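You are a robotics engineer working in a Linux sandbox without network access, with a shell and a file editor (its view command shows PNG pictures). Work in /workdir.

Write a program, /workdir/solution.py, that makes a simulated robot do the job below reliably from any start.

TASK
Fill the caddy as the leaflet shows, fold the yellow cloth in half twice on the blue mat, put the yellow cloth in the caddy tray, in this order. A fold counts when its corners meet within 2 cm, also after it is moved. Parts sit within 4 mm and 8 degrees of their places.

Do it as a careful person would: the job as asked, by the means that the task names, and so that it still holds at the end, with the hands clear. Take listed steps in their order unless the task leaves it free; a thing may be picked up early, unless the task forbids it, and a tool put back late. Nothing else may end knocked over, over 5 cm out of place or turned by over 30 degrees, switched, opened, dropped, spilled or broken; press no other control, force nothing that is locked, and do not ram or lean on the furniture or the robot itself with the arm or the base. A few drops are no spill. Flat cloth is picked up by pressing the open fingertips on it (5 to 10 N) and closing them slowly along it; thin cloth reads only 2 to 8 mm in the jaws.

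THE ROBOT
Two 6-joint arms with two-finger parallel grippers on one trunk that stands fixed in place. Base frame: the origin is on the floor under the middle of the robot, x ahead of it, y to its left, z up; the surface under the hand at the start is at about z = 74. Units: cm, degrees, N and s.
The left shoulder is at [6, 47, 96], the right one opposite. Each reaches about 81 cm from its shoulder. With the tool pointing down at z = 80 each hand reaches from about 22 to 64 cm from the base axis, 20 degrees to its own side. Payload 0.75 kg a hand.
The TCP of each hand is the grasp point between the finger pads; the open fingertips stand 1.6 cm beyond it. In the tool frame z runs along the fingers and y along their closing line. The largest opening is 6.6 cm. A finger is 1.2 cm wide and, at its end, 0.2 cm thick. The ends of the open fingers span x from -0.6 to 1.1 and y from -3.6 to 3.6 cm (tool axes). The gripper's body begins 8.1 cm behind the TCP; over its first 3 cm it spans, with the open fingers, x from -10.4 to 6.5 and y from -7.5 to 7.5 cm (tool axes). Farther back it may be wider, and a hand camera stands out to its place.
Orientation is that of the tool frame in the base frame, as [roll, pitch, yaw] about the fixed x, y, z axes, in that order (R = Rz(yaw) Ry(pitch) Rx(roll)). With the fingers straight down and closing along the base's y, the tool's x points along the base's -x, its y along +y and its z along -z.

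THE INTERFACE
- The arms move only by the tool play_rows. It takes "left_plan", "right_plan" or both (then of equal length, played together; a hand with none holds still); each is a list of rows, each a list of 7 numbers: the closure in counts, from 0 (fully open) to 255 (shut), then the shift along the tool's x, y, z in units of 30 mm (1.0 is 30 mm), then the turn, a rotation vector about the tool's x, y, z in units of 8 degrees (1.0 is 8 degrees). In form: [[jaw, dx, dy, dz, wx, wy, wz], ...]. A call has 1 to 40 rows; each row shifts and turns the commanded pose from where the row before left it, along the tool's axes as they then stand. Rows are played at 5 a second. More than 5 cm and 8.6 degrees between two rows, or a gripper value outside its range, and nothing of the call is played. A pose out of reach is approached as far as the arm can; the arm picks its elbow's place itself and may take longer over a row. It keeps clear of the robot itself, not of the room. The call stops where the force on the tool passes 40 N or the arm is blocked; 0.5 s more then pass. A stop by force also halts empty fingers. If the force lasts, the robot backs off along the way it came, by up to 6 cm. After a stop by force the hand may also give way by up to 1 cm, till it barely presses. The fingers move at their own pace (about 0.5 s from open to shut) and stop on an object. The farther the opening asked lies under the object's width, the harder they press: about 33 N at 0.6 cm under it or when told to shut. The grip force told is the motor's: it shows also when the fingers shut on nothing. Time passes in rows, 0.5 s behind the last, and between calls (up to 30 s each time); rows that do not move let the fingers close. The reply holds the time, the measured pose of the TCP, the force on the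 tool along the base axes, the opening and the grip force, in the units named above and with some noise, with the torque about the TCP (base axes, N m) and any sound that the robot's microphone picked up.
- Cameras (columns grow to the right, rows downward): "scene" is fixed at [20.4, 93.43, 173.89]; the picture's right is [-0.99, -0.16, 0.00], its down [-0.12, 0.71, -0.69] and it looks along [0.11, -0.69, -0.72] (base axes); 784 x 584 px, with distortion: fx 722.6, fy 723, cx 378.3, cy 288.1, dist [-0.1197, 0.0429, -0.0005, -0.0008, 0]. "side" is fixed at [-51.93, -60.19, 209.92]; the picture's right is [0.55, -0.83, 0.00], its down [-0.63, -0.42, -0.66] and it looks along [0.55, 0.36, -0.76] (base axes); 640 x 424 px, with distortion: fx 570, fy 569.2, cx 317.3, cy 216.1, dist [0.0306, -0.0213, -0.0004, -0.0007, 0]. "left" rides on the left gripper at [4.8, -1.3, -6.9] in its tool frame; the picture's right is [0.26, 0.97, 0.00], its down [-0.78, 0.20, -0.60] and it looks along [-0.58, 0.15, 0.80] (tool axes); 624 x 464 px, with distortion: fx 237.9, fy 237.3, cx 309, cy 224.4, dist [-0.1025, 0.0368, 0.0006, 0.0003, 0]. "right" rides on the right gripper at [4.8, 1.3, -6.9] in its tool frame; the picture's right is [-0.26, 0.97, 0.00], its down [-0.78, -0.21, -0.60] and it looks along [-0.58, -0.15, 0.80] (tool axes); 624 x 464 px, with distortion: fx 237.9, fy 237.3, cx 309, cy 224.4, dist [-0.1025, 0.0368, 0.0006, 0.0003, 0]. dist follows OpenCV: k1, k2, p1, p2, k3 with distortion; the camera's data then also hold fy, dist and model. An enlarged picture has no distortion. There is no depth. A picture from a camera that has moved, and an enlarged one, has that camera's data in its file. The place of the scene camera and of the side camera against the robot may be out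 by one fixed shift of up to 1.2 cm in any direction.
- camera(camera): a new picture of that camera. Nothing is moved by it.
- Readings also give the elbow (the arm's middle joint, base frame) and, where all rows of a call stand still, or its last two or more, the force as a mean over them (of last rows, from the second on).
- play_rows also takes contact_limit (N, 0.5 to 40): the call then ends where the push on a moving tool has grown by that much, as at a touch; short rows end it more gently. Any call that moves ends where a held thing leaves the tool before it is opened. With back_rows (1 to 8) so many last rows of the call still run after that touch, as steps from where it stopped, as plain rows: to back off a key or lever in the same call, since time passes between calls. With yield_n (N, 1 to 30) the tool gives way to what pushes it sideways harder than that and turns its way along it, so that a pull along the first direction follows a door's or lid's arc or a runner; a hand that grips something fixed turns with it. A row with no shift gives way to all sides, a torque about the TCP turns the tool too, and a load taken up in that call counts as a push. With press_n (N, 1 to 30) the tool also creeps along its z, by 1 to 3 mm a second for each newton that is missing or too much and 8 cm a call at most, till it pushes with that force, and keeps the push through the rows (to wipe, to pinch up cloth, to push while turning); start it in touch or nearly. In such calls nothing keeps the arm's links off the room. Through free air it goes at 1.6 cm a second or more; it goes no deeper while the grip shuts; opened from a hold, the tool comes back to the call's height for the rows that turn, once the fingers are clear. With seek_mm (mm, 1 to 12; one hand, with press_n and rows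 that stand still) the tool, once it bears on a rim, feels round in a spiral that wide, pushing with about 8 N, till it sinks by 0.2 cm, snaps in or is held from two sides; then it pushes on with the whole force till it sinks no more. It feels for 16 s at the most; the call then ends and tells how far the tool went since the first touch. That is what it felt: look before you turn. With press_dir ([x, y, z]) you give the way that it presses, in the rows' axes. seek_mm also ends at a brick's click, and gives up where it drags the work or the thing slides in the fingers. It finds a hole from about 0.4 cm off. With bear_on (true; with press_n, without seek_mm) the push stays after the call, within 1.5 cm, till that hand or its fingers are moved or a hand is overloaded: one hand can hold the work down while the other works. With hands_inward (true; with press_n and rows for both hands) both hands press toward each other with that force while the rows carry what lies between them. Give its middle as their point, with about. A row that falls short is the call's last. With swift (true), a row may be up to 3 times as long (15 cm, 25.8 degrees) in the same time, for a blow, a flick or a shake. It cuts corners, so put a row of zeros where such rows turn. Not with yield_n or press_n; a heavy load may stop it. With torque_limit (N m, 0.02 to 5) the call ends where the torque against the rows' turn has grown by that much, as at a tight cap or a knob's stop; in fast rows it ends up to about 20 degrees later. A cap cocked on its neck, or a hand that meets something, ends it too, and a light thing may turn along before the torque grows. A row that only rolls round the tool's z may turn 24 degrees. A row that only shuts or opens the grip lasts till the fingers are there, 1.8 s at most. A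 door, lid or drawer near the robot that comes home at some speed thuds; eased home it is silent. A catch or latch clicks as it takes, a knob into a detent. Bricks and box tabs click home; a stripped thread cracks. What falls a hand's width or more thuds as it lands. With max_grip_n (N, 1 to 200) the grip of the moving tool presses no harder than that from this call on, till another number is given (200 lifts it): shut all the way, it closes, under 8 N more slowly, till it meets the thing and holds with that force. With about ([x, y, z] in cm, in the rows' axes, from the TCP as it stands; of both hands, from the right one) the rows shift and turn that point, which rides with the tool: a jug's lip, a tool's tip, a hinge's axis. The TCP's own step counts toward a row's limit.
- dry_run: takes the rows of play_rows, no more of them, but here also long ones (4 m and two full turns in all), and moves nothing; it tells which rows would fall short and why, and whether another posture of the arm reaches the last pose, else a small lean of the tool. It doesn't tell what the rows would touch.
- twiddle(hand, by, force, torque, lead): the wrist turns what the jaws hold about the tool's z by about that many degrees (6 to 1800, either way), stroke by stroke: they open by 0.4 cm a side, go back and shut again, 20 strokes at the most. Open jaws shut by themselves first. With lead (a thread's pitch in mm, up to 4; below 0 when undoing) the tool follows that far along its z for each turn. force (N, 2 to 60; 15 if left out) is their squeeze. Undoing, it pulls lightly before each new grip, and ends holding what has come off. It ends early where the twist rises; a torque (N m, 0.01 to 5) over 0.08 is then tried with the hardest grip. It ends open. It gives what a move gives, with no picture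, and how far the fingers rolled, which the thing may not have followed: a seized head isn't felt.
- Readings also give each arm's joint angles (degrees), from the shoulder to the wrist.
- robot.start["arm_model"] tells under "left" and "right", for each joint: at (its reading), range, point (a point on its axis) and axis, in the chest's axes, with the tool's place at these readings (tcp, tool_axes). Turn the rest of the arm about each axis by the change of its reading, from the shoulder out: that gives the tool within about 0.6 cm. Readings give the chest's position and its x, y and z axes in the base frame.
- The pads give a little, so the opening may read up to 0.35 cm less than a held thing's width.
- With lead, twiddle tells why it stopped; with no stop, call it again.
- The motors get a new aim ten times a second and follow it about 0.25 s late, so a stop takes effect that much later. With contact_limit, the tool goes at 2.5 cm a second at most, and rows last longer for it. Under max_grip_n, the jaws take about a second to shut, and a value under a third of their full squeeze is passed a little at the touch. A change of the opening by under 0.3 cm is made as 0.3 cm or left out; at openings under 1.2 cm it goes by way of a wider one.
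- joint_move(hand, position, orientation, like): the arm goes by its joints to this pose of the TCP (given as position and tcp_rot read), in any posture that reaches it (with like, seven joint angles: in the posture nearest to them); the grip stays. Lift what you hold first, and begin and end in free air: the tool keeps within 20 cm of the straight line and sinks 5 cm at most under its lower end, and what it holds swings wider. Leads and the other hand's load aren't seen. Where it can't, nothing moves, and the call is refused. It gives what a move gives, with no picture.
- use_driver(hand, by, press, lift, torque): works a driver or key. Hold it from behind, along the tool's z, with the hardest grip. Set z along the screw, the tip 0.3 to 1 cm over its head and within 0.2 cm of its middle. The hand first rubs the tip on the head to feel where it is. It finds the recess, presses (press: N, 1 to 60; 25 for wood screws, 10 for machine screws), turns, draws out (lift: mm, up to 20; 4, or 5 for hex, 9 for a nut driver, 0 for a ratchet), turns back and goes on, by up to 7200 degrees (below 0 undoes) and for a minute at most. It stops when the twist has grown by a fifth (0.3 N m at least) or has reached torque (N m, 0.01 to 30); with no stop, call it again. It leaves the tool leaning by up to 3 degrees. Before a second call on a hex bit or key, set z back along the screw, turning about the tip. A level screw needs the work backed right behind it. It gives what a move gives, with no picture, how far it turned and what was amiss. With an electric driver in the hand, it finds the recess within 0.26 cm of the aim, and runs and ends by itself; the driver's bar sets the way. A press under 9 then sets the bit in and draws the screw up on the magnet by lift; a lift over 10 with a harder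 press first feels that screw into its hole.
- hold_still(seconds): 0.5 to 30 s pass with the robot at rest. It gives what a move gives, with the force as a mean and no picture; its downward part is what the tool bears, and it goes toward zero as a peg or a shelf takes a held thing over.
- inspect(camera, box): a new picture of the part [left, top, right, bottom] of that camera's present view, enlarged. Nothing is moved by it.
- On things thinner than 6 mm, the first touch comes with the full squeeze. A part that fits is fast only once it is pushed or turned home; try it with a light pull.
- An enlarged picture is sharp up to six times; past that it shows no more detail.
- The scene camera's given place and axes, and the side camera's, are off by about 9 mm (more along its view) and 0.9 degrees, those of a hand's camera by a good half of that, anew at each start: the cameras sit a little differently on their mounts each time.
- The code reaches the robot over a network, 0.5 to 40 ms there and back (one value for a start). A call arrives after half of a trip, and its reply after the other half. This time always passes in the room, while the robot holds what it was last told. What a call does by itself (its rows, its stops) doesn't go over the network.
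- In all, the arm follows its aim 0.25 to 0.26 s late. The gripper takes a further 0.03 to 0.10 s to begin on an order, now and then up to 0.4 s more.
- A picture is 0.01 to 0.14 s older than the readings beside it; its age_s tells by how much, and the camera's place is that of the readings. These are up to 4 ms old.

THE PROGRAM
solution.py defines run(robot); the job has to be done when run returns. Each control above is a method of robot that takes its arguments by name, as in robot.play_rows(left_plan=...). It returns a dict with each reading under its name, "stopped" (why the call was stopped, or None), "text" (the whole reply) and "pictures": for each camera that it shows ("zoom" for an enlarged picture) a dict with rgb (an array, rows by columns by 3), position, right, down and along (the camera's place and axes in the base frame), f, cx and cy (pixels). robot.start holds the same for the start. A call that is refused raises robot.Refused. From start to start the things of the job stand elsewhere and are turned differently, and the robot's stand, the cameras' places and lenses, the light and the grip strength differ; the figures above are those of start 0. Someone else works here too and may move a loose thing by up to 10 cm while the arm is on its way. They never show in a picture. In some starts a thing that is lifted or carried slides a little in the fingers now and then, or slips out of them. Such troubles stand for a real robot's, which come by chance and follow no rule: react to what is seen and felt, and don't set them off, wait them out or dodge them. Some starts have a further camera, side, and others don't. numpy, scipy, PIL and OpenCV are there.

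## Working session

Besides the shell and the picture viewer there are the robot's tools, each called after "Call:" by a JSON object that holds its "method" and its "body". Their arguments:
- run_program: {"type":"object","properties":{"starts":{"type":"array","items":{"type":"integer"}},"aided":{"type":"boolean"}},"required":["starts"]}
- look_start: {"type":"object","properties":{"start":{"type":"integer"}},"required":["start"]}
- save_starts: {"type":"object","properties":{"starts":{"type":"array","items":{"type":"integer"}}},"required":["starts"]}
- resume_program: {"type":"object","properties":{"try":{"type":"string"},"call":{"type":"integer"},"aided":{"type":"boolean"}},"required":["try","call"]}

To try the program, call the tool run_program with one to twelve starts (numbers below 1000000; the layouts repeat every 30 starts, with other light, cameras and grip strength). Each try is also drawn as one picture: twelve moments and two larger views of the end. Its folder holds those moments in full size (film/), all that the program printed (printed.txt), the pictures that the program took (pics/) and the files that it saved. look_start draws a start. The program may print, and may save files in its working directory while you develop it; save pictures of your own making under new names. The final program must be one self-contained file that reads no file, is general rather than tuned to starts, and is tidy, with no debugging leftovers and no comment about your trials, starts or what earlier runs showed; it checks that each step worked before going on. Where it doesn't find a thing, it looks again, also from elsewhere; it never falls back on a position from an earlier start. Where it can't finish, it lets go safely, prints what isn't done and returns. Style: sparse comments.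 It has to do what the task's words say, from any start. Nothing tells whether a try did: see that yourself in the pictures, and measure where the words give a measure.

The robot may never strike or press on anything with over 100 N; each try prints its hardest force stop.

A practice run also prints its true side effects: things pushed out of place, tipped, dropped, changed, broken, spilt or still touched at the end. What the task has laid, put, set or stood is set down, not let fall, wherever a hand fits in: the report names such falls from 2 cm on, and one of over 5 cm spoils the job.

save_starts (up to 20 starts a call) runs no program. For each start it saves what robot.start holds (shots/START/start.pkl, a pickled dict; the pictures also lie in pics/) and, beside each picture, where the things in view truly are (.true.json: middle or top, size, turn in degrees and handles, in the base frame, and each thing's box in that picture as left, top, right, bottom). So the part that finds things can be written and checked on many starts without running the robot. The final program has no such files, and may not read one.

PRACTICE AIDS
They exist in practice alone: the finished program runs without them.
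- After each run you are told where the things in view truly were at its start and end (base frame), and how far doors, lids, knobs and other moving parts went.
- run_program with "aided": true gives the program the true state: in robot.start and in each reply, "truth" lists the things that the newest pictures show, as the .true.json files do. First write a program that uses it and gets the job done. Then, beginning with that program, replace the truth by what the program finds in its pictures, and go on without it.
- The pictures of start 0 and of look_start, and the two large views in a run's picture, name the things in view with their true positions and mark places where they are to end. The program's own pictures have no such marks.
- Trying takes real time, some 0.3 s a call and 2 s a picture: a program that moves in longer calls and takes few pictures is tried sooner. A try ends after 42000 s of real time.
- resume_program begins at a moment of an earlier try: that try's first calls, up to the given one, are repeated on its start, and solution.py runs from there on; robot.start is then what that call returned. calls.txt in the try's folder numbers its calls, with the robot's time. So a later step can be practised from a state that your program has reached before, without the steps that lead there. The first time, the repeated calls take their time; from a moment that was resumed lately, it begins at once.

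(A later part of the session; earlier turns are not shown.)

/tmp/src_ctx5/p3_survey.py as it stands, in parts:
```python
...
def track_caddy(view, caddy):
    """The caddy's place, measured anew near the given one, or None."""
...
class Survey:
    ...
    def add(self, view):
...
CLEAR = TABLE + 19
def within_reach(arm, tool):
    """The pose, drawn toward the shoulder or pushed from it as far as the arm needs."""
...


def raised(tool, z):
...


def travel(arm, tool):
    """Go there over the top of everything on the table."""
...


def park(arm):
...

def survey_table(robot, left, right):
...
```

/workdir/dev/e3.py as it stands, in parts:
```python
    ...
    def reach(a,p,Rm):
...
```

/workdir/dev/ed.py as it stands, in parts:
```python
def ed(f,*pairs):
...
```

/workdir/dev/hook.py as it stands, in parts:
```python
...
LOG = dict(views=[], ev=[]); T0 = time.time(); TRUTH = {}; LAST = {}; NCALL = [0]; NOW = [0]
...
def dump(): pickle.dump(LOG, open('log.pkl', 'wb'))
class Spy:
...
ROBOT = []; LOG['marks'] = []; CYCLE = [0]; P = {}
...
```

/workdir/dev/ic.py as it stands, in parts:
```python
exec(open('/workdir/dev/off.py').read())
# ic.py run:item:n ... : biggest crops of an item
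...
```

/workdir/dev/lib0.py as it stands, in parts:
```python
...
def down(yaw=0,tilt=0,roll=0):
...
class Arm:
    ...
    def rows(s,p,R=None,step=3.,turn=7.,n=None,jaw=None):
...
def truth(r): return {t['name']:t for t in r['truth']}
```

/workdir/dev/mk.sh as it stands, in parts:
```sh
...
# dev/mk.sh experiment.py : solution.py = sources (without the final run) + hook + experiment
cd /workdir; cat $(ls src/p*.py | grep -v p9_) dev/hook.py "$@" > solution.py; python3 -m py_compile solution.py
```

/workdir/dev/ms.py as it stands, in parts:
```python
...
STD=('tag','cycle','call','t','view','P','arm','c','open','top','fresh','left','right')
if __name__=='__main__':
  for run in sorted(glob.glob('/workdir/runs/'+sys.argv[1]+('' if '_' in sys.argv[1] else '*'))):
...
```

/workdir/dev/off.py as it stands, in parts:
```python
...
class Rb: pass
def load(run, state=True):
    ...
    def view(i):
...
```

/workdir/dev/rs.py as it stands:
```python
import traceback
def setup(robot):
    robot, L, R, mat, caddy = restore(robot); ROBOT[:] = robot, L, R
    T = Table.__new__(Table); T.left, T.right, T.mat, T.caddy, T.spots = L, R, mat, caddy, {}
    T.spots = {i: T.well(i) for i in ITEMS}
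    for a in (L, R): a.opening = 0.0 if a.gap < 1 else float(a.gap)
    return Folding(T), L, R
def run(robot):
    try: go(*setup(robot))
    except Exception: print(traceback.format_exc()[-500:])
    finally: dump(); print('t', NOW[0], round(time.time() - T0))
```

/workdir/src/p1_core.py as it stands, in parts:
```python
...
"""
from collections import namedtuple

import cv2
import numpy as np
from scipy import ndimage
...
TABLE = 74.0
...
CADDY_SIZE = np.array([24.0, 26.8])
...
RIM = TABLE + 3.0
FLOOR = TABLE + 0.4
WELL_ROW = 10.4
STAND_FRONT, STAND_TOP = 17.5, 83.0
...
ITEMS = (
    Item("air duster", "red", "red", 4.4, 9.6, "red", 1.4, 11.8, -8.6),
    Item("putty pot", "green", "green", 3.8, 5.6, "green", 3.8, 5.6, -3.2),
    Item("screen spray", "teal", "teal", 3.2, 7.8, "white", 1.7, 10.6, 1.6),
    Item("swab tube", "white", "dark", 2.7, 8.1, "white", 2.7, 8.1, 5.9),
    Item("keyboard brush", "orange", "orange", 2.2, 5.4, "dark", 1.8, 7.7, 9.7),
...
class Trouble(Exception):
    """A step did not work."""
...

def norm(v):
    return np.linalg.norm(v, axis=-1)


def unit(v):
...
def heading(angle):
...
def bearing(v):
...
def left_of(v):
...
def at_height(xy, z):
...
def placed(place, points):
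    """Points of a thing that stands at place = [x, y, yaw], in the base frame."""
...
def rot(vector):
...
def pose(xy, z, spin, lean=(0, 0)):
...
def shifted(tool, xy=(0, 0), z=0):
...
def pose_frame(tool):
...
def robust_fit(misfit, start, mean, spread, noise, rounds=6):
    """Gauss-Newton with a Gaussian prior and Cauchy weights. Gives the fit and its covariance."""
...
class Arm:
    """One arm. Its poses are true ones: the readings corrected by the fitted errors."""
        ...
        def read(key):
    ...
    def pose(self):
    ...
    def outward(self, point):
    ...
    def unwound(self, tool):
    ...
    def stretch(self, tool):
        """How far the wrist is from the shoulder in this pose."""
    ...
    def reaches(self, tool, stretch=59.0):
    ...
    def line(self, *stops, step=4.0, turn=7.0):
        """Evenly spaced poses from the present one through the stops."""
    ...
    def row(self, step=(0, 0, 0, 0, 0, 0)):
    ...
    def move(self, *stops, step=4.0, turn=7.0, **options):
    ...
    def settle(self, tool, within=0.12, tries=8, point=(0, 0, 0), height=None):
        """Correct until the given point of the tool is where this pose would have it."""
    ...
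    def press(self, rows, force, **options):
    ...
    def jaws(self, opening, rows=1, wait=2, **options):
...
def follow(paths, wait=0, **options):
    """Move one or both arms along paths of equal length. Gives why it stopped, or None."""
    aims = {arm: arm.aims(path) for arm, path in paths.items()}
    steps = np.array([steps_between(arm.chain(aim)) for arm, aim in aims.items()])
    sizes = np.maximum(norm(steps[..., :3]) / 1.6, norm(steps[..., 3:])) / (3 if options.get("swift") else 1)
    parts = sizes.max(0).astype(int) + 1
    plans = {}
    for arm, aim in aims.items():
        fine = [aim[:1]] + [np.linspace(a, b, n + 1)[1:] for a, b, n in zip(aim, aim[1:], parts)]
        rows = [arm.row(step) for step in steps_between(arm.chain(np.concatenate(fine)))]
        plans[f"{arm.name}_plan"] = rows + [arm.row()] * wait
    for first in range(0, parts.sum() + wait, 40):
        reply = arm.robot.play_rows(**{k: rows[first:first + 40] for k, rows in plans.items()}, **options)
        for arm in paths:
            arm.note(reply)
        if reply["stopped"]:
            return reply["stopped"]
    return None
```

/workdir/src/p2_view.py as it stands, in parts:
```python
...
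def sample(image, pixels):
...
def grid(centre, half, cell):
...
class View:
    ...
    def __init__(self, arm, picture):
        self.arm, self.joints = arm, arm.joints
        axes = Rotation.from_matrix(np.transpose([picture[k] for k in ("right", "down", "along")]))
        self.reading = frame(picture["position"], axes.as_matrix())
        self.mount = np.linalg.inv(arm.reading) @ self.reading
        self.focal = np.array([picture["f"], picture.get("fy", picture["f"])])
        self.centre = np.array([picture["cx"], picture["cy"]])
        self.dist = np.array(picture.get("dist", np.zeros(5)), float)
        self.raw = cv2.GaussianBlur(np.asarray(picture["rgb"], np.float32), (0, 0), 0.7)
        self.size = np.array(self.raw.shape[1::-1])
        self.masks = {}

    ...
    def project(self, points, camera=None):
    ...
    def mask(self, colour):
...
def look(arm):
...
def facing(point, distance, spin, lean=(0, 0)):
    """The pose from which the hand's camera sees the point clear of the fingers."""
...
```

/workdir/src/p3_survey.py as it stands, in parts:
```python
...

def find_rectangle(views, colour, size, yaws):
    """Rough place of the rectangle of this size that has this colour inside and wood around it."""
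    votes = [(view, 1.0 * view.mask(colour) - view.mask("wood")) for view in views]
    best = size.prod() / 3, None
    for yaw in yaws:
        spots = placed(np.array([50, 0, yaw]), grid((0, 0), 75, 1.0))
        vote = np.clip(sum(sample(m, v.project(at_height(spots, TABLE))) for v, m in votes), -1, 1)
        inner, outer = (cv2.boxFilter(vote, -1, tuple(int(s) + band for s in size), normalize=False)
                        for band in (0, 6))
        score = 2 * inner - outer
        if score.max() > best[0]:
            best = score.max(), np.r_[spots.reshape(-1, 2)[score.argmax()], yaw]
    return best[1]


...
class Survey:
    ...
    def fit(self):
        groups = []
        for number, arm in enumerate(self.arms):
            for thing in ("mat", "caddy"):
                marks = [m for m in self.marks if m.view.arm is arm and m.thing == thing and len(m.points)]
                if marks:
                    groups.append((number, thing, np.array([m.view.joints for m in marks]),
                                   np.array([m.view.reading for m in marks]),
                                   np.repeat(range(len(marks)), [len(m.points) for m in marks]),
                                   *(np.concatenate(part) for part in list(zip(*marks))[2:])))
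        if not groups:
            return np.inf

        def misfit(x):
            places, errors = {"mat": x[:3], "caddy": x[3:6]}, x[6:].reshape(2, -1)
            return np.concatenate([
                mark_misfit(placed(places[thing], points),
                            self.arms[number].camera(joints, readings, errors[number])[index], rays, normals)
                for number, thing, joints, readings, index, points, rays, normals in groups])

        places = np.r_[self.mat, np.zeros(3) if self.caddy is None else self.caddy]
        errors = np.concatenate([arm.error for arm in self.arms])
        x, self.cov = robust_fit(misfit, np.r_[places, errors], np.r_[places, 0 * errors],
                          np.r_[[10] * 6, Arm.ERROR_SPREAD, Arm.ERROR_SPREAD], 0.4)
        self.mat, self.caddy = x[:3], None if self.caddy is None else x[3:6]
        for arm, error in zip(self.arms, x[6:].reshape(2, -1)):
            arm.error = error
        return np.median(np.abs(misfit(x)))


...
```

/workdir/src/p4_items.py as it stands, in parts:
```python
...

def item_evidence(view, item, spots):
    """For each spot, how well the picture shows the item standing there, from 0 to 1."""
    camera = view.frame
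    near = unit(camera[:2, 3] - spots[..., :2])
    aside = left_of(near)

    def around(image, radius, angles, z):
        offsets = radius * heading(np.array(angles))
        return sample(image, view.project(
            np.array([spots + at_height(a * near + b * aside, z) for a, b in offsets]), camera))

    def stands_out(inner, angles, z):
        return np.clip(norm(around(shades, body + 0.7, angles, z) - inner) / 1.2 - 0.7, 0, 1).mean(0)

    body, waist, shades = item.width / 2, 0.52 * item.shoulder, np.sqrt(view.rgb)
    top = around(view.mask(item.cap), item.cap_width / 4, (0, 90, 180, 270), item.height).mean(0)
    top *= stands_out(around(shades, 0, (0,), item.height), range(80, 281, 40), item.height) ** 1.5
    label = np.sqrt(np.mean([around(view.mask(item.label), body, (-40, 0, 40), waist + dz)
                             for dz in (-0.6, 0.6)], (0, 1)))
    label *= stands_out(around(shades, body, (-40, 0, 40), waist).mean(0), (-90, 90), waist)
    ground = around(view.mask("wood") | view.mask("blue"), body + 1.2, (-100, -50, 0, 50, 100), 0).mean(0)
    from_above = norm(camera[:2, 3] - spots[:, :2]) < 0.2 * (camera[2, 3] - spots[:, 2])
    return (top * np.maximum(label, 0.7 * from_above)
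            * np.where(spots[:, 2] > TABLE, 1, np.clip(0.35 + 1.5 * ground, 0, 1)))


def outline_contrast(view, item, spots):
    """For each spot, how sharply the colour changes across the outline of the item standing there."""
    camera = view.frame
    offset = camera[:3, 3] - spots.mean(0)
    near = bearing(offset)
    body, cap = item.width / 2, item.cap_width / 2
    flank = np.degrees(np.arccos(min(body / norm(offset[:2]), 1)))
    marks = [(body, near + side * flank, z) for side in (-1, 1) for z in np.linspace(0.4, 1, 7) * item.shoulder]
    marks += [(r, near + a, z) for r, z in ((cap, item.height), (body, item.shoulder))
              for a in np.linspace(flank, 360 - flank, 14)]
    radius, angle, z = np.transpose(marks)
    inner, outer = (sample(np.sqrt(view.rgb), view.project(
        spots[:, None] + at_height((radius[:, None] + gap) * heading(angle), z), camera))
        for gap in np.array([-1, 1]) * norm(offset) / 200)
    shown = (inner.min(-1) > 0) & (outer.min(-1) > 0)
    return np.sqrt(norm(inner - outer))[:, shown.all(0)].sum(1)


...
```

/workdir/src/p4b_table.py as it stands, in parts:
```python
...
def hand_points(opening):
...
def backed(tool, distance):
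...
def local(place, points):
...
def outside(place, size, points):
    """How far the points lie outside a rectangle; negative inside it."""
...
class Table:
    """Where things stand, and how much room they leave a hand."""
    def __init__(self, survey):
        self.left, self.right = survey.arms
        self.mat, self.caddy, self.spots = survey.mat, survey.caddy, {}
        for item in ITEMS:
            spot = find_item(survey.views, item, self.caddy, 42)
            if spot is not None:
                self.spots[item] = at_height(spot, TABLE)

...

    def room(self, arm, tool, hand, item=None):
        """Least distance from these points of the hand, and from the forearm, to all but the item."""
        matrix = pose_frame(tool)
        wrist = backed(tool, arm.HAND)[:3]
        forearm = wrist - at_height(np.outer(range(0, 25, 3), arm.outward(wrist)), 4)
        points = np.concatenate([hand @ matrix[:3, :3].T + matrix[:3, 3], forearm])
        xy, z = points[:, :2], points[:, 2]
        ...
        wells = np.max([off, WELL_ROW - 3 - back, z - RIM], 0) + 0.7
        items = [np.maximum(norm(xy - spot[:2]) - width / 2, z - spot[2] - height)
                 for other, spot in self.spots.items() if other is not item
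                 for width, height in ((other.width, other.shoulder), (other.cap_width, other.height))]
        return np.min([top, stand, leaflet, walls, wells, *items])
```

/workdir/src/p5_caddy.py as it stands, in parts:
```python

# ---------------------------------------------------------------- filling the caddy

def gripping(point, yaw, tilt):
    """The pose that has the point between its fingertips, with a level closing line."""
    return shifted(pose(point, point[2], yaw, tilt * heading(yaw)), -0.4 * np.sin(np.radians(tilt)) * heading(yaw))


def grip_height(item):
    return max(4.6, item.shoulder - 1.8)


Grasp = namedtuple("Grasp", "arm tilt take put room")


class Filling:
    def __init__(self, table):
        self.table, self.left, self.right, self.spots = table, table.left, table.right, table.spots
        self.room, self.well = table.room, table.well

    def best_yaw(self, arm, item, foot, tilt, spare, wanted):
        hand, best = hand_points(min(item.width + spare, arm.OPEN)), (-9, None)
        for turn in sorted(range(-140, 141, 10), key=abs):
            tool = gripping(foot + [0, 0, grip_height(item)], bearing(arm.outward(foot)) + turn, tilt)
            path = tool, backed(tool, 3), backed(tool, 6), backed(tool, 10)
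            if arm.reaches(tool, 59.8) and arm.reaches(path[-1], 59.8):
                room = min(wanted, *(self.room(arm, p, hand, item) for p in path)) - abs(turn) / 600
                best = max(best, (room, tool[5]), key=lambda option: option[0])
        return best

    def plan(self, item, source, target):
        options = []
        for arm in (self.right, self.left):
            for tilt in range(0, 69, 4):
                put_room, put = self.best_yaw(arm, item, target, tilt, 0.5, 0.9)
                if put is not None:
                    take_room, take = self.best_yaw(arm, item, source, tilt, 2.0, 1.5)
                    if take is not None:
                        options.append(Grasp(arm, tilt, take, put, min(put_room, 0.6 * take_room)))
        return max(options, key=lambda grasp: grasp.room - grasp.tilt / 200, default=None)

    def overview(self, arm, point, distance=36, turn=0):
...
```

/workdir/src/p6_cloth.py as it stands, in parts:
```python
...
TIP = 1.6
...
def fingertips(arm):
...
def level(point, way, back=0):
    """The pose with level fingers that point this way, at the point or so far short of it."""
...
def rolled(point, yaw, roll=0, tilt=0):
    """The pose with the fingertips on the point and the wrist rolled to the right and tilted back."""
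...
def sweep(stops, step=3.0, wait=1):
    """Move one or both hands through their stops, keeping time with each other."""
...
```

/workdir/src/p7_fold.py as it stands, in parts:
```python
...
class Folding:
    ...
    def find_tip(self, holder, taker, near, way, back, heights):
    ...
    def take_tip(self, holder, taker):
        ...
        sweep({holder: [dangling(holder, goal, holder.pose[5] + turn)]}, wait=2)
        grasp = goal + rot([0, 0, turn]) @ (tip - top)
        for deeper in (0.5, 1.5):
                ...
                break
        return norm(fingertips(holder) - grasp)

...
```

View /workdir/view/a.png

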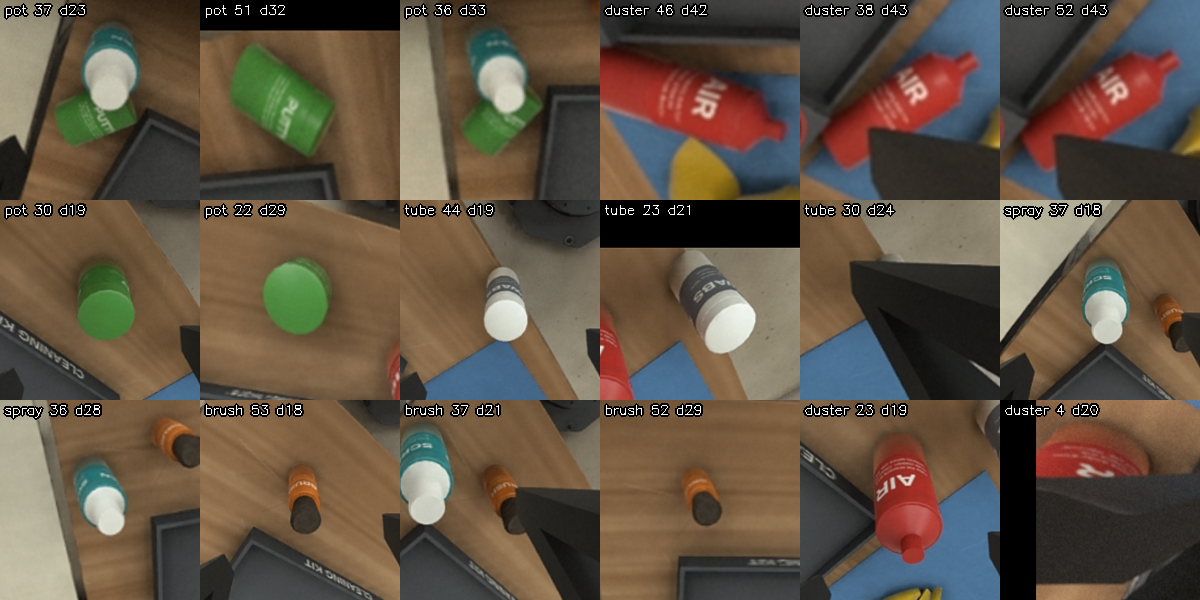

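```bash
cd /workdir && cat dev/truth.py; cat > dev/t10.py <<'E'
exec(open('/workdir/dev/off.py').read())
import json
def things(s):
    T={}
    for f in glob.glob('/workdir/shots/%d/pics/*.true.json'%s)+glob.glob('/workdir/shots/%d/*.true.json'%s):
        d=json.load(open(f))
        for t in (d if isinstance(d,list) else d.get('things',[])): T[t['name']]=t
    return T
if __name__=='__main__':
  for s in range(30):
    T=things(s); c=np.r_[T['caddy']['centre'][:2],T['caddy']['yaw']]
    w=placed(c,[[i.well,WELL_ROW] for i in ITEMS]); dr=norm(w-[6,-47]); dl=norm(w-[6,47])
    if np.minimum(dr,dl).max()>72:
        its=[(local(c,T[i.name]['centre']).round().astype(int).tolist()) for i in ITEMS if i.name in T]
        print(s,c.round(),'R',dr.round().astype(int),'L',dl[:2].round().astype(int),'rad',unit(local(c,[6,-47])-[-8.6,10.4]).round(1),str(its).replace(' ',''))
E
python3 dev/t10.py
```

```text
import json,pickle,numpy as np
def load(s):
    T={}
    for c in ['scene','left','right','side']:
        try:
            for t in json.load(open(f'/workdir/shots/{s}/pics/000_{c}.true.json'))['things']: T[t['name']]=t
        except Exception as e: pass
    return T
def start(s): return pickle.load(open(f'/workdir/shots/{s}/start.pkl','rb'))
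NAMES=('air duster','putty pot','screen spray','swab tube','keyboard brush')
1 [ 62. -15. -76.] R [77 75 74 73 72] L [81 86] rad [ 0.3 -0.9] [[1,-19],[14,-20],[16,-13],[-8,-21],[9,-21]]
3 [ 55. -15. -87.] R [72 69 67 66 64] L [79 83] rad [ 0.5 -0.8] [[-6,-19],[16,-15],[15,-22],[1,-20],[8,-16]]
4 [ 51.   4. -82.] R [81 78 75 72 71] L [63 67] rad [ 0.6 -0.8] [[-6,-19],[9,-19],[15,-21],[-12,-25],[3,-22]]
5 [ 61. -16. -78.] R [75 74 72 71 71] L [82 87] rad [ 0.4 -0.9] [[-2,-19],[10,-18],[16,-18],[-9,-19],[5,-19]]
6 [ 53.  -3. -76.] R [78 75 73 71 70] L [67 72] rad [ 0.5 -0.9] [[-9,-20],[7,-21],[14,-21],[0,-24],[-2,-18]]
7 [ 56. -15. -77.] R [72 70 69 68 67] L [77 82] rad [ 0.4 -0.9] [[-6,-21],[10,-22],[19,-21],[17,-7],[2,-19]]
11 [ 58. -10. -95.] R [77 74 71 68 67] L [80 83] rad [ 0.6 -0.8] [[16,-18],[0,-18],[-8,-17],[-11,-23],[9,-20]]
12 [ 62. -10. -77.] R [80 78 76 75 74] L [79 83] rad [ 0.4 -0.9] [[-6,-20],[5,-24],[6,-17],[-13,-22],[16,-17]]
17 [ 53. -10. -82.] R [73 70 68 67 65] L [73 77] rad [ 0.5 -0.8] [[-4,-20],[16,-22],[16,-13],[-11,-18],[3,-24]]
19 [ 62. -13. -77.] R [78 76 75 74 73] L [81 85] rad [ 0.4 -0.9] [[8,-17],[-7,-19],[14,-22],[-9,-25],[16,-8]]
28 [  58.   -6. -101.] R [79 75 72 69 67] L [79 81] rad [ 0.7 -0.7] [[-7,-19],[13,-24],[15,-17],[-2,-23],[3,-17]]
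```

```bash
cd /workdir && cat > dev/jumps.py <<'E'
import sys,glob,pickle,os,numpy as np
for run in sorted(glob.glob('/workdir/runs/'+sys.argv[1]+'*')):
    if not os.path.exists(run+'/log.pkl'): continue
    D=pickle.load(open(run+'/log.pkl','rb')); last={t['name']:np.array(t['centre']) for t in D.get('start',{}).get('truth') or [] if 'centre' in t} if isinstance(D,dict) else None; out=[]
    if last is None: continue
    for l in D.get('views',[]):
        if not isinstance(l,dict) or 'reply' not in l: break
        for t in l['reply'].get('truth') or []:
            c=np.array(t.get('centre',t.get('top',[0,0,0]))); n=t['name']
            if n in last and 1.5<np.linalg.norm(c-last[n])<12 and abs(c[2]-last[n][2])<.3 and ('cloth' not in n or l['call']<100 and D['start']['time']<1 and len(D.get('ev',[]))): out.append('%s@%d %s'%(n,l['call'],(c-last[n])[:2].round(1)))
            last[n]=c
    if out: print(run.split('/')[-1],out[:4])
E
python3 dev/jumps.py 0
```

```text
(no output)
```

```bash
cd /workdir && cp src/p5_caddy.py dev/p5_old.txt && cp src/p4_items.py dev/p4_old.txt && python3 - <<'E'
import sys; sys.path.insert(0,'dev')
from ed import ed
ed('src/p7_fold.py',
("        grasp = goal + rot([0, 0, turn]) @ (tip - top)","        return norm(fingertips(holder) - grasp)"),
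"""        grasp = self.find_tip(holder, taker, goal + rot([0, 0, turn]) @ (tip - top), way, 13, (94.5, 93, 91))
        mark('tip', None, tip=grasp)  # dev
        if not 88 < grasp[2] < goal[2] - 13 or not taker.reaches(level(grasp, way), 60):
            raise Trouble("the hanging corner is out of reach")
        sweep({taker: [level(grasp, way, 7), level(grasp, way, -0.5)]}, 2)
        taker.settle(level(grasp, way, -0.5), 0.4, 2, height=0.3)
        taker.jaws(0, rows=4)
        mark('caught', taker, gap=10 * taker.gap)  # dev
""")
ed('src/p4_items.py',
"def item_evidence(","""Place = namedtuple("Place", "foot axis")
UP = np.array([0.0, 0.0, 1.0])


def standing_evidence(""",
"0.52 * item.shoulder, np.sqrt","max(0.52 * item.shoulder, 3.6), np.sqrt",
("def outline_contrast",None),
'''def lying_evidence(view, item, middles, axis):
    """For each spot, how well the picture shows the item lying there along this axis, from 0 to 1."""
    camera = view.frame
    aside = unit(np.cross(axis, camera[:3, 3] - middles))

    def share(colour, heights, offsets):
        points = [middles + (z - item.height / 2) * axis + y * aside for z in heights for y in offsets]
        return sample(view.mask(colour), view.project(np.array(points), camera)).mean(0)

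    radius, rungs = item.width / 2, item.shoulder * np.array([0.08, 0.18, 0.92, 0.4, 0.52, 0.64])
    inner = -0.5 * radius, 0, 0.5 * radius
    spill = (share(item.colour, rungs[1:4], (-radius - 0.7, radius + 0.7))
             + 0.5 * share(item.colour, (-1.5, item.height + 1.5), (0,)))
    return (share(item.colour, rungs[:3], inner) ** 2 * np.sqrt(share(item.label, rungs[3:], inner))
            * share(item.cap, (item.height - 0.4, item.height - 1.2), (0,)) * np.clip(1 - 1.5 * spill, 0, 1))


def outline_contrast(view, item, feet, axis):
    """For each foot, how sharply the colour changes across the outline that the item would have."""
    camera = view.frame
    offset = camera[:3, 3] - feet.mean(0)
    aside = np.cross(axis, offset)
    axes = np.array([np.cross(unit(aside), axis), unit(aside), axis])
    body, cap = item.width / 2, item.cap_width / 2
    flank = np.degrees(np.arccos(min(body / norm(aside), 1)))
    marks = [(body, side * flank, z) for side in (-1, 1) for z in np.linspace(0.4 * axis[2], 1, 7) * item.shoulder]
    marks += [(r, a, z) for r, z in ((cap, item.height), (body, item.shoulder * axis[2]))
              for a in np.linspace(flank, 360 - flank, 14) + 180 * (not axis[2] and (offset @ axis < z) == (z > 0))]
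    radius, angle, z = np.transpose(marks)
    endwise = (np.arange(len(z)) >= 14) * (1 - axis[2])
    normals = at_height((1 - endwise)[:, None] * heading(angle), endwise * np.sign(z - 1))
    inner, outer = (sample(np.sqrt(view.rgb), view.project(
        feet[:, None] + (at_height(radius[:, None] * heading(angle), z) + gap * normals) @ axes, camera))
        for gap in np.array([-1, 1]) * norm(offset) / 200)
    shown = (inner.min(-1) > 0) & (outer.min(-1) > 0)
    return np.sqrt(norm(inner - outer))[:, shown.all(0)].sum(1)


def best_place(views, item, evidence, places):
    """The place that the views agree on best, fitted to the item's outline, and how sure it is."""
    scores = np.sort(evidence, 0)[-2:].mean(0)
    foot, axis = places[scores.argmax()]
    witnesses = [view for view, e in zip(views, evidence[:, scores.argmax()]) if e >= 0.6 * scores.max()]
    feet, fits = at_height(grid(foot, 0.9, 0.06).reshape(-1, 2), foot[2]), []
    for turn in (0,) if axis[2] else range(-12, 13, 3):
        turned = rot([0, 0, turn]) @ axis
        moved = feet + item.height / 2 * (axis - turned)
        contrast = sum(outline_contrast(view, item, moved, turned) for view in witnesses)
        fits.append((contrast.max(), Place(moved[contrast.argmax()], turned)))
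    return scores.max(), max(fits, key=first)[1]


def find_standing(views, item, spots):
    evidence = np.array([standing_evidence(view, item, spots) for view in views])
    return best_place(views, item, evidence, [(spot, UP) for spot in spots])


def find_lying(views, item, spots, yaws=range(0, 360, 12)):
    middles = spots + item.width / 2 * UP
    close = sum(sample(cv2.blur(np.float32(view.mask(item.colour)), (41, 41)), view.project(middles)) for view in views)
    middles, axes = middles[close.argsort()[-1500:]], at_height(heading(np.array(yaws)), 0)
    evidence = np.array([np.concatenate([lying_evidence(view, item, middles, axis) for axis in axes]) for view in views])
    return best_place(views, item, evidence, [(m - item.height / 2 * axis, axis) for axis in axes for m in middles])
''')
ed('src/p1_core.py',"def norm(v):","def first(pair):\n    return pair[0]\n\n\ndef norm(v):",
"    for first in range(0, parts.sum() + wait, 40):\n        reply = arm.robot.play_rows(**{k: rows[first:first + 40]","    for row in range(0, parts.sum() + wait, 40):\n        reply = arm.robot.play_rows(**{k: rows[row:row + 40]")
ed('src/p4b_table.py',
("        self.mat, self.caddy, self.spots","    def room"),
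'''        self.mat, self.caddy, self.places = survey.mat, survey.caddy, {}
        for item in ITEMS:
            spots = self.ground(self.caddy, 42)
            sure, place = find_standing(survey.views, item, spots[spots[:, 2] == TABLE])
            if sure > 0.35:
                self.places[item] = place

    def well(self, item):
        return Place(placed(self.caddy, [item.well, WELL_ROW, FLOOR]), UP)

    def ground(self, near, span):
        """Spots on the table and in the tray."""
        spots = grid(near, span, 0.4).reshape(-1, 2)
        within = outside(self.caddy, CADDY_SIZE, spots) < 0
        free = ~within | (local(self.caddy, spots)[:, 1] < WELL_ROW - 3)
        return at_height(spots, np.where(within, FLOOR, TABLE))[free & (spots[:, 0] > STAND_FRONT) | ~free.any()]

''',
("        items = [np.maximum(","        return np.min("),
'''        items = []
        for other, (foot, axis) in self.places.items():
            aside, along = norm(np.cross(points - foot, axis)), (points - foot) @ axis
            items += [np.max([aside - width / 2, along - height, -along], 0) for width, height
                      in ((other.width, other.shoulder), (other.cap_width, other.height)) if other is not item]
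''')
ed('src/p3_survey.py',
"def find_rectangle(views, colour, size, yaws):","def find_rectangle(views, colour, size, yaws, near=(50, 0), span=75):",
"placed(np.array([50, 0, yaw]), grid((0, 0), 75, 1.0))","placed(np.r_[near, yaw], grid((0, 0), span, 1.0))",
"x, self.cov = robust_fit(","x, _ = robust_fit(")
ed('src/p2_view.py',"        self.mount = np.linalg.inv(arm.reading) @ self.reading\n","")
open('src/p5_caddy.py','w').write('''

# ---------------------------------------------------------------- filling the caddy

def gripping(point, yaw, tilt):
    """The pose that has the point between its fingertips, with a level closing line."""
    return shifted(pose(point, point[2], yaw, tilt * heading(yaw)), -0.4 * np.sin(np.radians(tilt)) * heading(yaw))


def grips(arm, item, place, tilt):
    """The poses that hold the item at this place with the fingers tilted so far from its axis."""
    point = place.foot + max(4.6, item.shoulder - 1.8) * place.axis
    if place.axis[2]:
        turns = sorted(range(-140, 141, 10), key=abs) if abs(tilt) < 70 else ()
        return [gripping(point, bearing(arm.outward(point)) + turn, tilt) for turn in turns]
    side = 1 if tilt > 0 else -1
    cos, sin = heading(tilt - 90 * side)
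    if cos < 0.69:
        return []
    tool = gripping(point, bearing(side * place.axis), tilt - 90 * side)
    return [arm.unwound(backed(tool, max(TIP - (item.width / 2 - 0.25 - 0.6 * abs(sin)) / cos, 0)))]


def footed(tool, foot, point):
    """The pose, moved so that the held item's foot is at the point."""
    return np.r_[point - pose_frame(tool)[:3, :3] @ foot, tool[3:]]


Grasp = namedtuple("Grasp", "room arm tilt take")


class Filling:
    def __init__(self, table):
        self.table, self.left, self.right, self.places = table, table.left, table.right, table.places

    def overview(self, arm, point, distance=30):
        """Look at the point from three sides, and measure the caddy's place anew."""
        park(self.left if arm is self.right else self.right)
        arm.opening, ahead, views = arm.OPEN, arm.outward(point), []
        for side in (1, 0, -1):
            stances = [raised(facing(at_height(point, TABLE + 3), distance, bearing(ahead) + 35 * side,
                                     tilt * ahead + 15 * side * left_of(ahead)), CLEAR) for tilt in range(10, 51, 5)]
            travel(arm, next((s for s in stances if arm.reaches(s, 57)), within_reach(arm, stances[4])))
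            views.append(look(arm))
        old = self.table.caddy
        fits = [fit for view in views if (fit := track_caddy(view, old)) is not None]
        rough = None if fits else find_rectangle(views, "dark", CADDY_SIZE, old[2] + np.arange(-30, 31, 2), old[:2], 30)
        if rough is not None:
            fits = [fit for view in views if (fit := track_caddy(view, rough)) is not None]
        if fits:
            self.table.move_caddy(np.median(fits, 0))
        mark('overview', None, fits=len(fits), moved=self.table.caddy - old)  # dev
        return views

    def identify(self, views, item, near):
        well, spots = self.table.well(item), self.table.ground(near, 22)
        around = grid(well.foot, 2, 0.4).reshape(-1, 2)
        seated = find_standing(views, item, at_height(around[norm(around - well.foot[:2]) < 0.7], FLOOR))[0]
        options = [(seated, well), find_standing(views, item, at_height(around, RIM)),
                   find_standing(views, item, spots), find_lying(views, item, spots)]
        sure, place = max(options, key=first)
        mark('identify', None, item=item.name, sure=np.array([o[0] for o in options]) * 10, place=np.r_[place], true=where(item))  # dev
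        return place if sure > 0.3 else None

    def locate(self, item):
        """Look for the item where it was last, then all round the caddy."""
        last = [self.places[item].foot[:2]] if item in self.places else []
        for near in last + list(placed(self.table.caddy, [(0, -14), (20, -10), (0, 10), (-22, -8)])):
            arm = self.right if norm(near - self.right.shoulder[:2]) < norm(near - self.left.shoulder[:2]) + 10 else self.left
            place = self.identify(self.overview(arm, near), item, near)
            if place is not None:
                self.places[item] = place
                return place
        raise Trouble(f"the {item.name} was not found")

    def best_grip(self, arm, item, places, tilt, spare=0.5, wanted=0.9):
        """The room that the best pose for one of these places leaves, with the pose and the place."""
        hand, best = hand_points(min(item.width + spare, arm.OPEN)), (-9, None, None)
        for place in places:
            for rank, tool in enumerate(grips(arm, item, place, tilt)):
                if best[0] < wanted - rank / 120 and arm.stretch(tool) < 59.8:
                    path = [backed(tool, distance) for distance in (0, 3, 6, 10)]
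                    if arm.reaches(tool, 59.8) and arm.reaches(path[-1], 59.8):
                        room = min(wanted, *(self.table.room(arm, p, hand, item) for p in path))
                        best = max(best, (room - rank / 120, tool, place), key=first)
        return best

    def plan(self, item, targets, steepest):
        source = self.places[item]
        best = Grasp(-0.65, None, 0, None)
        for tilt in sorted(range(0 if source.axis[2] else -steepest, steepest + 1, 4), key=abs):
            for arm in (self.right, self.left):
                if best.room < 0.9 - abs(tilt) / 200 and grips(arm, item, source, tilt):
                    room = self.best_grip(arm, item, targets, tilt)[0]
                    if room - abs(tilt) / 200 > best.room:
                        spare, take, _ = self.best_grip(arm, item, [source], tilt, 2.0, 1.5)
                        best = max(best, Grasp(min(room, 0.6 * spare) - abs(tilt) / 200, arm, tilt, take), key=first)
        return best if best.arm else None

    def in_tray(self, item, lying=False):
        """Places in the tray where the item can wait for a better grip."""
        others = [foot + other.height / 2 * axis for other, (foot, axis) in self.places.items() if other is not item]
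        spots = [spot for spot in placed(self.table.caddy, [(0, -3, FLOOR), (-5, -5, FLOOR), (5, -5, FLOOR)])
                 if all(norm(spot - other) > 8 for other in others)]
        if not lying:
            return [Place(spot, UP) for spot in spots]
        axes = at_height(heading(bearing(self.right.outward(self.table.caddy)) + np.array([180, 150, 210, 120, 240])), 0)
        return [Place(spot + item.width / 2 * UP - item.height / 2 * axis, axis) for axis in axes for spot in spots[:1]]

    def pick(self, item, grasp):
        """Gives the item's place in the tool's axes."""
        arm, tool, (foot, axis) = grasp.arm, grasp.take, self.places[item]
        park(self.left if arm is self.right else self.right)
        arm.opening = arm.OPEN
        travel(arm, backed(tool, 10))
        spots = at_height(grid(foot + item.height / 2 * axis, 1.2, 0.4).reshape(-1, 2), foot[2])
        if axis[2]:
            sure, seen = find_standing([look(arm)], item, spots)
        else:
            sure, seen = find_lying([look(arm)], item, spots - item.width / 2 * UP, [bearing(axis)])
        mark('close', None, sure=sure * 10, moved=seen.foot - foot)  # dev
        if sure < 0.2:
            raise Trouble(f"the {item.name} is no longer where it was")
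        if norm(seen.foot - foot) > 0.7 and axis[2]:
            tool, foot = shifted(tool, seen.foot - foot), seen.foot
        arm.opening = min(item.width + 2.0, arm.OPEN)
        if arm.move(backed(tool, 7), backed(tool, 1), step=2.5, wait=1):
            raise Trouble(f"the way to the {item.name} is blocked")
        arm.settle(tool, 0.15, 5, height=0.2)
        inverse = np.linalg.inv(arm.tool)
        arm.jaws(item.width - 0.2, rows=5, wait=1)
        arm.jaws(0)
        self.check_grip(item, arm)
        return Place((inverse @ [*foot, 1])[:3] * [1, 0, 1], inverse[:3, :3] @ axis)

    def check_grip(self, item, arm, stopped=None):
        if stopped or abs(arm.gap - item.width) > 0.6:
            raise Trouble(f"the {item.name} is not firmly in the hand")

    def carry(self, item, arm, held, tool):
        """Take the item to a pose by the lowest way that has room, going round the others if need be."""
        axes = [np.cross((0, 1, 0), held.axis), (0, 1, 0), held.axis]
        rims = [held.foot + at_height(item.width / 2 * heading(np.arange(0, 360, 45)), z) @ axes for z in (0, 3)]
        hand, start, tool = np.concatenate([hand_points(item.width), *rims]), arm.pose, arm.unwound(tool)
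        detours = [(0, 0), *(size * heading(way) for size in (5, 9) for way in (0, 30, -30, 60, -60, 90, -90))]
        for lift, detour in product(range(4, 16, 2), detours):
            top = max(start[2] + lift, tool[2])
            stops = raised(start, top), raised(shifted(start, detour), top), raised(tool, top)
            path = np.concatenate([np.linspace(*stops[:2], 6)[2:], np.linspace(*stops[1:], 24)[1:]])
            if all(self.table.room(arm, p, hand, item) > 1.3 for p in path) and arm.reaches(stops[1], 60.3):
                break
        mark('carry', None, lift=lift, detour=detour)  # dev
        stopped = arm.move(*stops, tool, step=2.5, wait=1)
        self.places[item] = Place(at_height(arm.pose, TABLE), UP)
        self.check_grip(item, arm, stopped)

    def seat(self, item, grasp, held):
        """Dip the tipped item's low edge into the well, draw it against the wall, right it and push it down."""
        arm = grasp.arm
        _, tool, well = self.best_grip(arm, item, [self.table.well(item)], grasp.tilt)
        mouth = np.r_[well.foot[:2], tool[5]]

        def over(forward, aside, z, tip=9):
            return footed(gripping(well.foot, tool[5], grasp.tilt + tip), held.foot, placed(mouth, [forward, aside, RIM + z]))

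        def foot():
            point = arm.tool @ [*held.foot, 1]
            return np.r_[local(mouth, point), point[2] - RIM]

        self.carry(item, arm, held, over(0, 0, 1.8, 0))
        for forward, aside in ((0.35, 0), (0.6, 0.3), (0.6, -0.3)):
            arm.settle(over(forward, aside, 0.9), 0.12, 5, held.foot, 0.3)
            arm.move(over(forward - 0.2, aside, -0.6), step=0.3)
            trace = []  # dev
            for count in range(9):
                trace.append(foot())  # dev
                if foot()[2] < -0.6 or foot()[0] < -0.8:
                    break
                arm.move(over(foot()[0] - 0.22, aside + 0.1 * (-1) ** count, foot()[2] - 0.13), wait=1)
            self.check_grip(item, arm)
            mark('dipped', arm, trace=np.array(trace), true=where(item))  # dev
            if foot()[2] < -0.6:
                x, y, _ = foot()
                arm.move(over(x, y, -1.7, 0), over(x, y, -3.0, 0), step=0.3, turn=1.5, wait=1)
                mark('seated', None, foot=foot())  # dev
                if foot()[2] < -1.1:
                    return self.let_go(item, arm, well, 0.5)
        raise Trouble(f"the {item.name} does not go into its well")

    def set_down(self, item, grasp, held, places):
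        arm = grasp.arm
        _, tool, place = self.best_grip(arm, item, places, grasp.tilt)
        if tool is None:
            raise Trouble(f"there is no place for the {item.name}")
        self.carry(item, arm, held, footed(tool, held.foot, place.foot + 3.5 * UP))
        arm.move(shifted(arm.pose, z=-2), step=1)
        arm.press([arm.row()] * 8, 2)
        self.let_go(item, arm, place, 1.5)

    def let_go(self, item, arm, place, spare):
        self.places[item] = place
        arm.jaws(item.width + spare, rows=4)
        arm.move(backed(arm.pose, 10), step=2.5)

    def fetch(self, item):
        """Take the item to its well or, if no grip does for that, to the tray."""
        for targets, steepest in (([self.table.well(item)], 60), (self.in_tray(item), 68), (self.in_tray(item, True), 132)):
            if grasp := self.plan(item, targets, steepest):
                break
        else:
            raise Trouble(f"the {item.name} is out of reach")
        mark('plan', None, item=item.name, hand=grasp.arm.name, tilt=grasp.tilt, room=grasp.room, steepest=steepest)  # dev
        arm, held = grasp.arm, None
        try:
            held = self.pick(item, grasp)
            if steepest == 60:
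                self.seat(item, grasp, held)
            else:
                self.set_down(item, grasp, held, targets)
        except Trouble as trouble:
            mark('trouble', None, why=str(trouble), gap=arm.gap)  # dev
            with suppress(Trouble):
                if held and abs(arm.gap - item.width) < 0.6:
                    return self.set_down(item, grasp, held, self.in_tray(item) + self.in_tray(item, True))
            if held and arm.gap > 0.5:
                arm.press([arm.row()] * 25, 2)
            self.let_go(item, arm, self.places[item], 1.5)

    def draw_caddy(self):
        """Draw the caddy a little nearer if a well is at the end of the arms' reach."""
        arm, caddy, well = self.right, self.table.caddy, self.table.well(ITEMS[0]).foot
        if min(norm(well - hand.shoulder * [1, 1, 0] - FLOOR * UP) for hand in (self.left, arm)) < 75.8:
            return
        way = -min(norm(well[:2] - arm.shoulder[:2]) - 74.8, 3.4) * arm.outward(well)
        options = [rolled(placed(caddy, [u, v, TABLE + 0.9]), caddy[2] + yaw, 0, tilt) for tilt in (0, 20, -20)
                   for u, v, yaw in ((8, -13.1, 180), (11.7, -9, 90), (5, -13.1, 180), (11.7, -5, 90), (2, -13.1, 180))]
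        tool = max(options, key=lambda t: arm.reaches(t) * min(
            1, *(self.table.room(arm, shifted(t, w, 2 * norm(w) / norm(way)), hand_points(2.8)) for w in (0 * way, way))))
        park(self.left)
        arm.opening = 2.8
        travel(arm, shifted(tool, z=3))
        arm.settle(tool, 0.3, 3, height=0.25)
        arm.jaws(0, rows=3)
        mark('wall', arm, gap=arm.gap, way=way, tool=tool)  # dev
        arm.move(shifted(arm.pose, way), step=0.4, wait=1)
        arm.jaws(2.0)
        arm.move(shifted(arm.pose, z=6), step=2)

    def fill(self):
        self.draw_caddy()
        for item in ITEMS:
            for _ in range(8):
                if norm(self.locate(item).foot - self.table.well(item).foot) < 0.1:
                    break
                self.fetch(item)
            else:
                raise Trouble(f"the {item.name} is not in its well")
''')
ed('src/p4b_table.py',"    def ground(self",'''    def move_caddy(self, caddy):
        seated = [item for item, place in self.places.items() if norm(place.foot - self.well(item).foot) < 0.1]
        self.caddy = caddy
        self.places.update({item: self.well(item) for item in seated})

    def ground(self''')
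ed('src/p1_core.py',"from collections import namedtuple\n","from collections import namedtuple\nfrom contextlib import suppress\nfrom itertools import product\n")
ed('dev/rs.py',"T.caddy, T.spots = L","T.caddy, T.places = L","    T.spots = {i","    T.places = {i")
open('dev/hook.py','a').write('''def where(item):
    t = TRUTH.get(item.name) or {}
    return np.r_[t.get('centre', [0, 0, 0]), t.get('tilt', 0)]
''')
open('dev/c1.py','w').write('''import traceback
DROP = 0.5
def run(robot):
    robot = Spy(robot); L, R = Arm(robot, 'left'), Arm(robot, 'right'); ROBOT[:] = robot, L, R
    rng = np.random.default_rng(); seat = Filling.seat; dropped = set()
    def dropping(s, item, grasp, held):
        if item not in dropped and not dropped.add(item) and rng.random() < DROP:
            arm = grasp.arm; p = placed(s.table.caddy, [rng.uniform(-8, 8), rng.uniform(-10, 1), TABLE + rng.uniform(4, 7)])
            s.carry(item, arm, held, footed(gripping(p, bearing(arm.outward(p)), grasp.tilt) + [0, 0, 0, *(28 * heading(rng.uniform(0, 360))), 0], held.foot, p))
            arm.jaws(6.6); arm.jaws(0); raise Trouble('test drop')
        return seat(s, item, grasp, held)
    Filling.seat = dropping; ident = Filling.identify
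    def zooming(s, views, item, near):
        place = ident(s, views, item, near)
        if place and item.cap_width == item.width:
            v = views[-1]; c = place.foot + place.axis * item.height / 2; p = v.project(c)
            try: robot.inspect(camera=v.arm.name, box=[int(x) for x in (*(p - 52), *(p + 52))]); mark('zoom', None, place=np.r_[place], item=item.name)
            except robot.Refused: pass
        return place
    Filling.identify = zooming
    try:
        s = survey_table(robot, L, R); table = Table(s)
        LOG['state'] = dict(L=L.error, R=R.error, mat=s.mat, caddy=s.caddy, bal=(L.balance, R.balance))
        Filling(table).fill()
    except Exception: print(traceback.format_exc()[-400:])
    finally: dump(); print('t', NOW[0], round(time.time() - T0))
''')
E
sed -i 's/DROP = 0.5/DROP = 1.0/' dev/c1.py; grep -n "first" src/p7_fold.py | head; dev/mk.sh dev/c1.py
cat > dev/t11.py <<'E'
exec(open('/workdir/dev/off.py').read())
import time
def mark(*a,**k): print(a[0],k)
def where(i): return 0
D=load('032_start2'); S=D['state']; T=Table.__new__(Table); T.left,T.right,T.mat,T.caddy,T.places=D['arms']['left'],D['arms']['right'],S['mat'],S['caddy'],{}
F=Filling(T); vs=[D['view'](i) for i in (49,50,51)]
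for it in ITEMS:
    t0=time.time(); T.places[it]=F.identify(vs,it,np.array([32,-25])) or T.well(it); print(time.time()-t0, vs[-1].truth.get(it.name,{}).get('centre'))
it=ITEMS[1]
for targets, steepest in (([T.well(it)], 60), (F.in_tray(it), 68), (F.in_tray(it, True), 132)):
    t0=time.time(); print(F.plan(it,targets,steepest),time.time()-t0)
E
python3 dev/t11.py 2>&1 | cut -c1-220
```

```text
99:        first, second = (self.pinches(arm, *aims[arm], 60) for arm in (right, left))
100:        trees = [KDTree(hand_cloud(right, tool)) for _, tool in first]
102:        for _, i, j in sorted((a[0] + b[0], i, j) for i, a in enumerate(first) for j, b in enumerate(second)):
104:                return {right: first[i][1], left: second[j][1]}
285:    def first_fold(self, span, hems):
362:            raise Trouble("the first fold is not even")
456:        self.first_fold(*self.take_corners(self.lay_open()))
identify {'item': 'air duster', 'sure': array([0.64, 1.52, 2.31, 0.17]), 'place': array([ 53.18, -10.12,  74.4 ,   0.  ,   0.  ,   1.  ]), 'true': 0}
0.7483744621276855 [54.8, -7.5, 80.3]
identify {'item': 'putty pot', 'sure': array([0.66, 1.62, 3.37, 5.  ]), 'place': array([ 32.04, -30.84,  75.9 ,  -0.63,   0.78,   0.  ]), 'true': 0}
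0.5455207824707031 [29.2, -28.5, 75.9]
identify {'item': 'screen spray', 'sure': array([3.38, 3.09, 2.13, 0.  ]), 'place': array([ 55.19, -16.36,  74.4 ,   0.  ,   0.  ,   1.  ]), 'true': 0}
0.6003038883209229 [53.2, -17.6, 79.7]
identify {'item': 'swab tube', 'sure': array([3.41, 4.44, 7.31, 1.26]), 'place': array([ 52.5, -22. ,  74.4,   0. ,   0. ,   1. ]), 'true': 0}
0.5962138175964355 [52.5, -21.8, 78.4]
identify {'item': 'keyboard brush', 'sure': array([1.87, 1.75, 5.34, 1.22]), 'place': array([ 52.22, -25.7 ,  74.  ,   0.  ,   0.  ,   1.  ]), 'true': 0}
0.5667259693145752 [22.2, -20.0, 77.8]
None 0.29059815406799316
Grasp(room=np.float64(-0.4065051944578197), arm=<__main__.Arm object at 0x7f7fbb944910>, tilt=-56, take=array([ 29.  , -27.08,  75.91,  21.4 , -26.42, -51.  ])) 0.8340497016906738
Grasp(room=np.float64(-0.4065051944578197), arm=<__main__.Arm object at 0x7f7fbb944910>, tilt=-56, take=array([ 29.  , -27.08,  75.91,  21.4 , -26.42, -51.  ])) 0.3425474166870117
```

Call:
{"method": "run_program", "body": {"starts": [1], "aided": true}}

```text
start 1: the program ran to its end; ended at 32 s after 23 calls; force stops 0; side effects: none; picture: runs/051_start1/film.png
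truly, at the start (base frame, cm): air duster middle [43.4, -20.6, 79.9], turned -82.0 degrees; putty pot middle [45.1, -33.1, 76.8], turned -88.0 degrees; screen spray middle [52.8, -33.4, 79.3], turned 40.0 degrees; swab tube middle [39.1, -12.0, 78.0], turned -59.0 degrees; keyboard brush middle [43.0, -28.3, 77.8], turned 9.0 degrees; yellow cloth middle [47.4, 23.9, 76.2], its own corners [[37.0, 26.2, 75.0], [43.4, 20.9, 74.3], [56.2, 17.1, 74.4], [48.8, 34.7, 74.3]], 23% lying open; blue mat top [48.1, 17.8, 74.2], turned -76.0 degrees; caddy middle [61.5, -14.9, 75.5], turned -76.0 degrees
truly, at the end (base frame, cm): air duster middle [43.4, -20.6, 79.9], turned -82.0 degrees; putty pot middle [45.1, -33.1, 76.8], turned -88.0 degrees; screen spray middle [52.8, -33.4, 79.3], turned 40.0 degrees; swab tube middle [39.1, -12.0, 78.0], turned -59.0 degrees; keyboard brush middle [43.0, -28.3, 77.8], turned 9.0 degrees; yellow cloth middle [47.4, 23.9, 76.2], its own corners [[37.0, 26.2, 75.0], [43.4, 20.9, 74.3], [56.2, 17.1, 74.4], [48.8, 34.7, 74.3]], 23% lying open; blue mat top [48.1, 17.8, 74.2], turned -76.0 degrees; caddy tray top [58.6, -15.7, 74.4], turned -76.0 degrees; fan carton middle [34.5, 48.9, 75.2], turned -69.0 degrees; paste carton middle [46.0, 52.3, 75.1], turned 8.0 degrees; white spares box right side middle [37.3, 58.5, 74.1], turned to 0.0 degrees (shut 90.0, open 0.0); white spares box right front ear middle [27.8, 56.2, 74.1], turned to -0.0 degrees (shut 90.0, open 0.0); white spares box right back ear middle [46.5, 60.9, 74.1], turned to 0.0 degrees (shut 90.0, open 0.0); white spares box right lid wing middle [55.4, 64.2, 74.1], turned to 0.0 degrees (shut 90.0, open 0.0); white spares box middle [34.3, 70.5, 74.1], turned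 -76.0 degrees; white spares box front wall middle [25.0, 68.1, 74.1], turned to -0.0 degrees (shut 90.0, open 0.0)
truly, parts that move: white spares box right front ear turns from 90 (shut) to 0 (open) degrees: -0 at the start, -0 to -0 on the way, -0 at the end; white spares box right back ear turns from 90 (shut) to 0 (open) degrees: 0 at the start, 0 to 0 on the way, 0 at the end; white spares box right lid wing turns from 90 (shut) to 0 (open) degrees: 0 at the start, 0 to 0 on the way, 0 at the end; white spares box right side turns from 90 (shut) to 0 (open) degrees: 0 at the start, 0 to 0 on the way, 0 at the end; white spares box wall top turns from 90 (shut) to 0 (open) degrees: -0 at the start, -0 to -0 on the way, -0 at the end; white spares box front wall turns from 90 (shut) to 0 (open) degrees: -0 at the start, -0 to -0 on the way, -0 at the end; white spares box inner wall turns from 90 (shut) to 0 (open) degrees: 0 at the start, 0 to 0 on the way, 0 at the end
)
  File "solution.py", line 665, in survey_table
    survey.tour(left, lambda: near_mat((0, -12), (-12, 12), (-12, -14), (10, -18), (10, 12)))
    ~~~~~~~~~~~^^^^^^^^^^^^^^^^^^^^^^^^^^^^^^^^^^^^^^^^^^^^^^^^^^^^^^^^^^^^^^^^^^^^^^^^^^^^^^
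  File "solution.py", line 571, in tour
    raise Trouble(f"the {arm.name} camera does not see the mat")
<run_path>.Trouble: the left camera does not see the mat

t 32.0 28
```

```bash
cd /workdir && python3 dev/ms.py 051 '(?!overview|zoom|carry).*' | sed 's/ c \[.*//; s/^1.0 //; s/item=[a-z]* //' | cut -c1-230 | head -70
```

```text
(no output)
```

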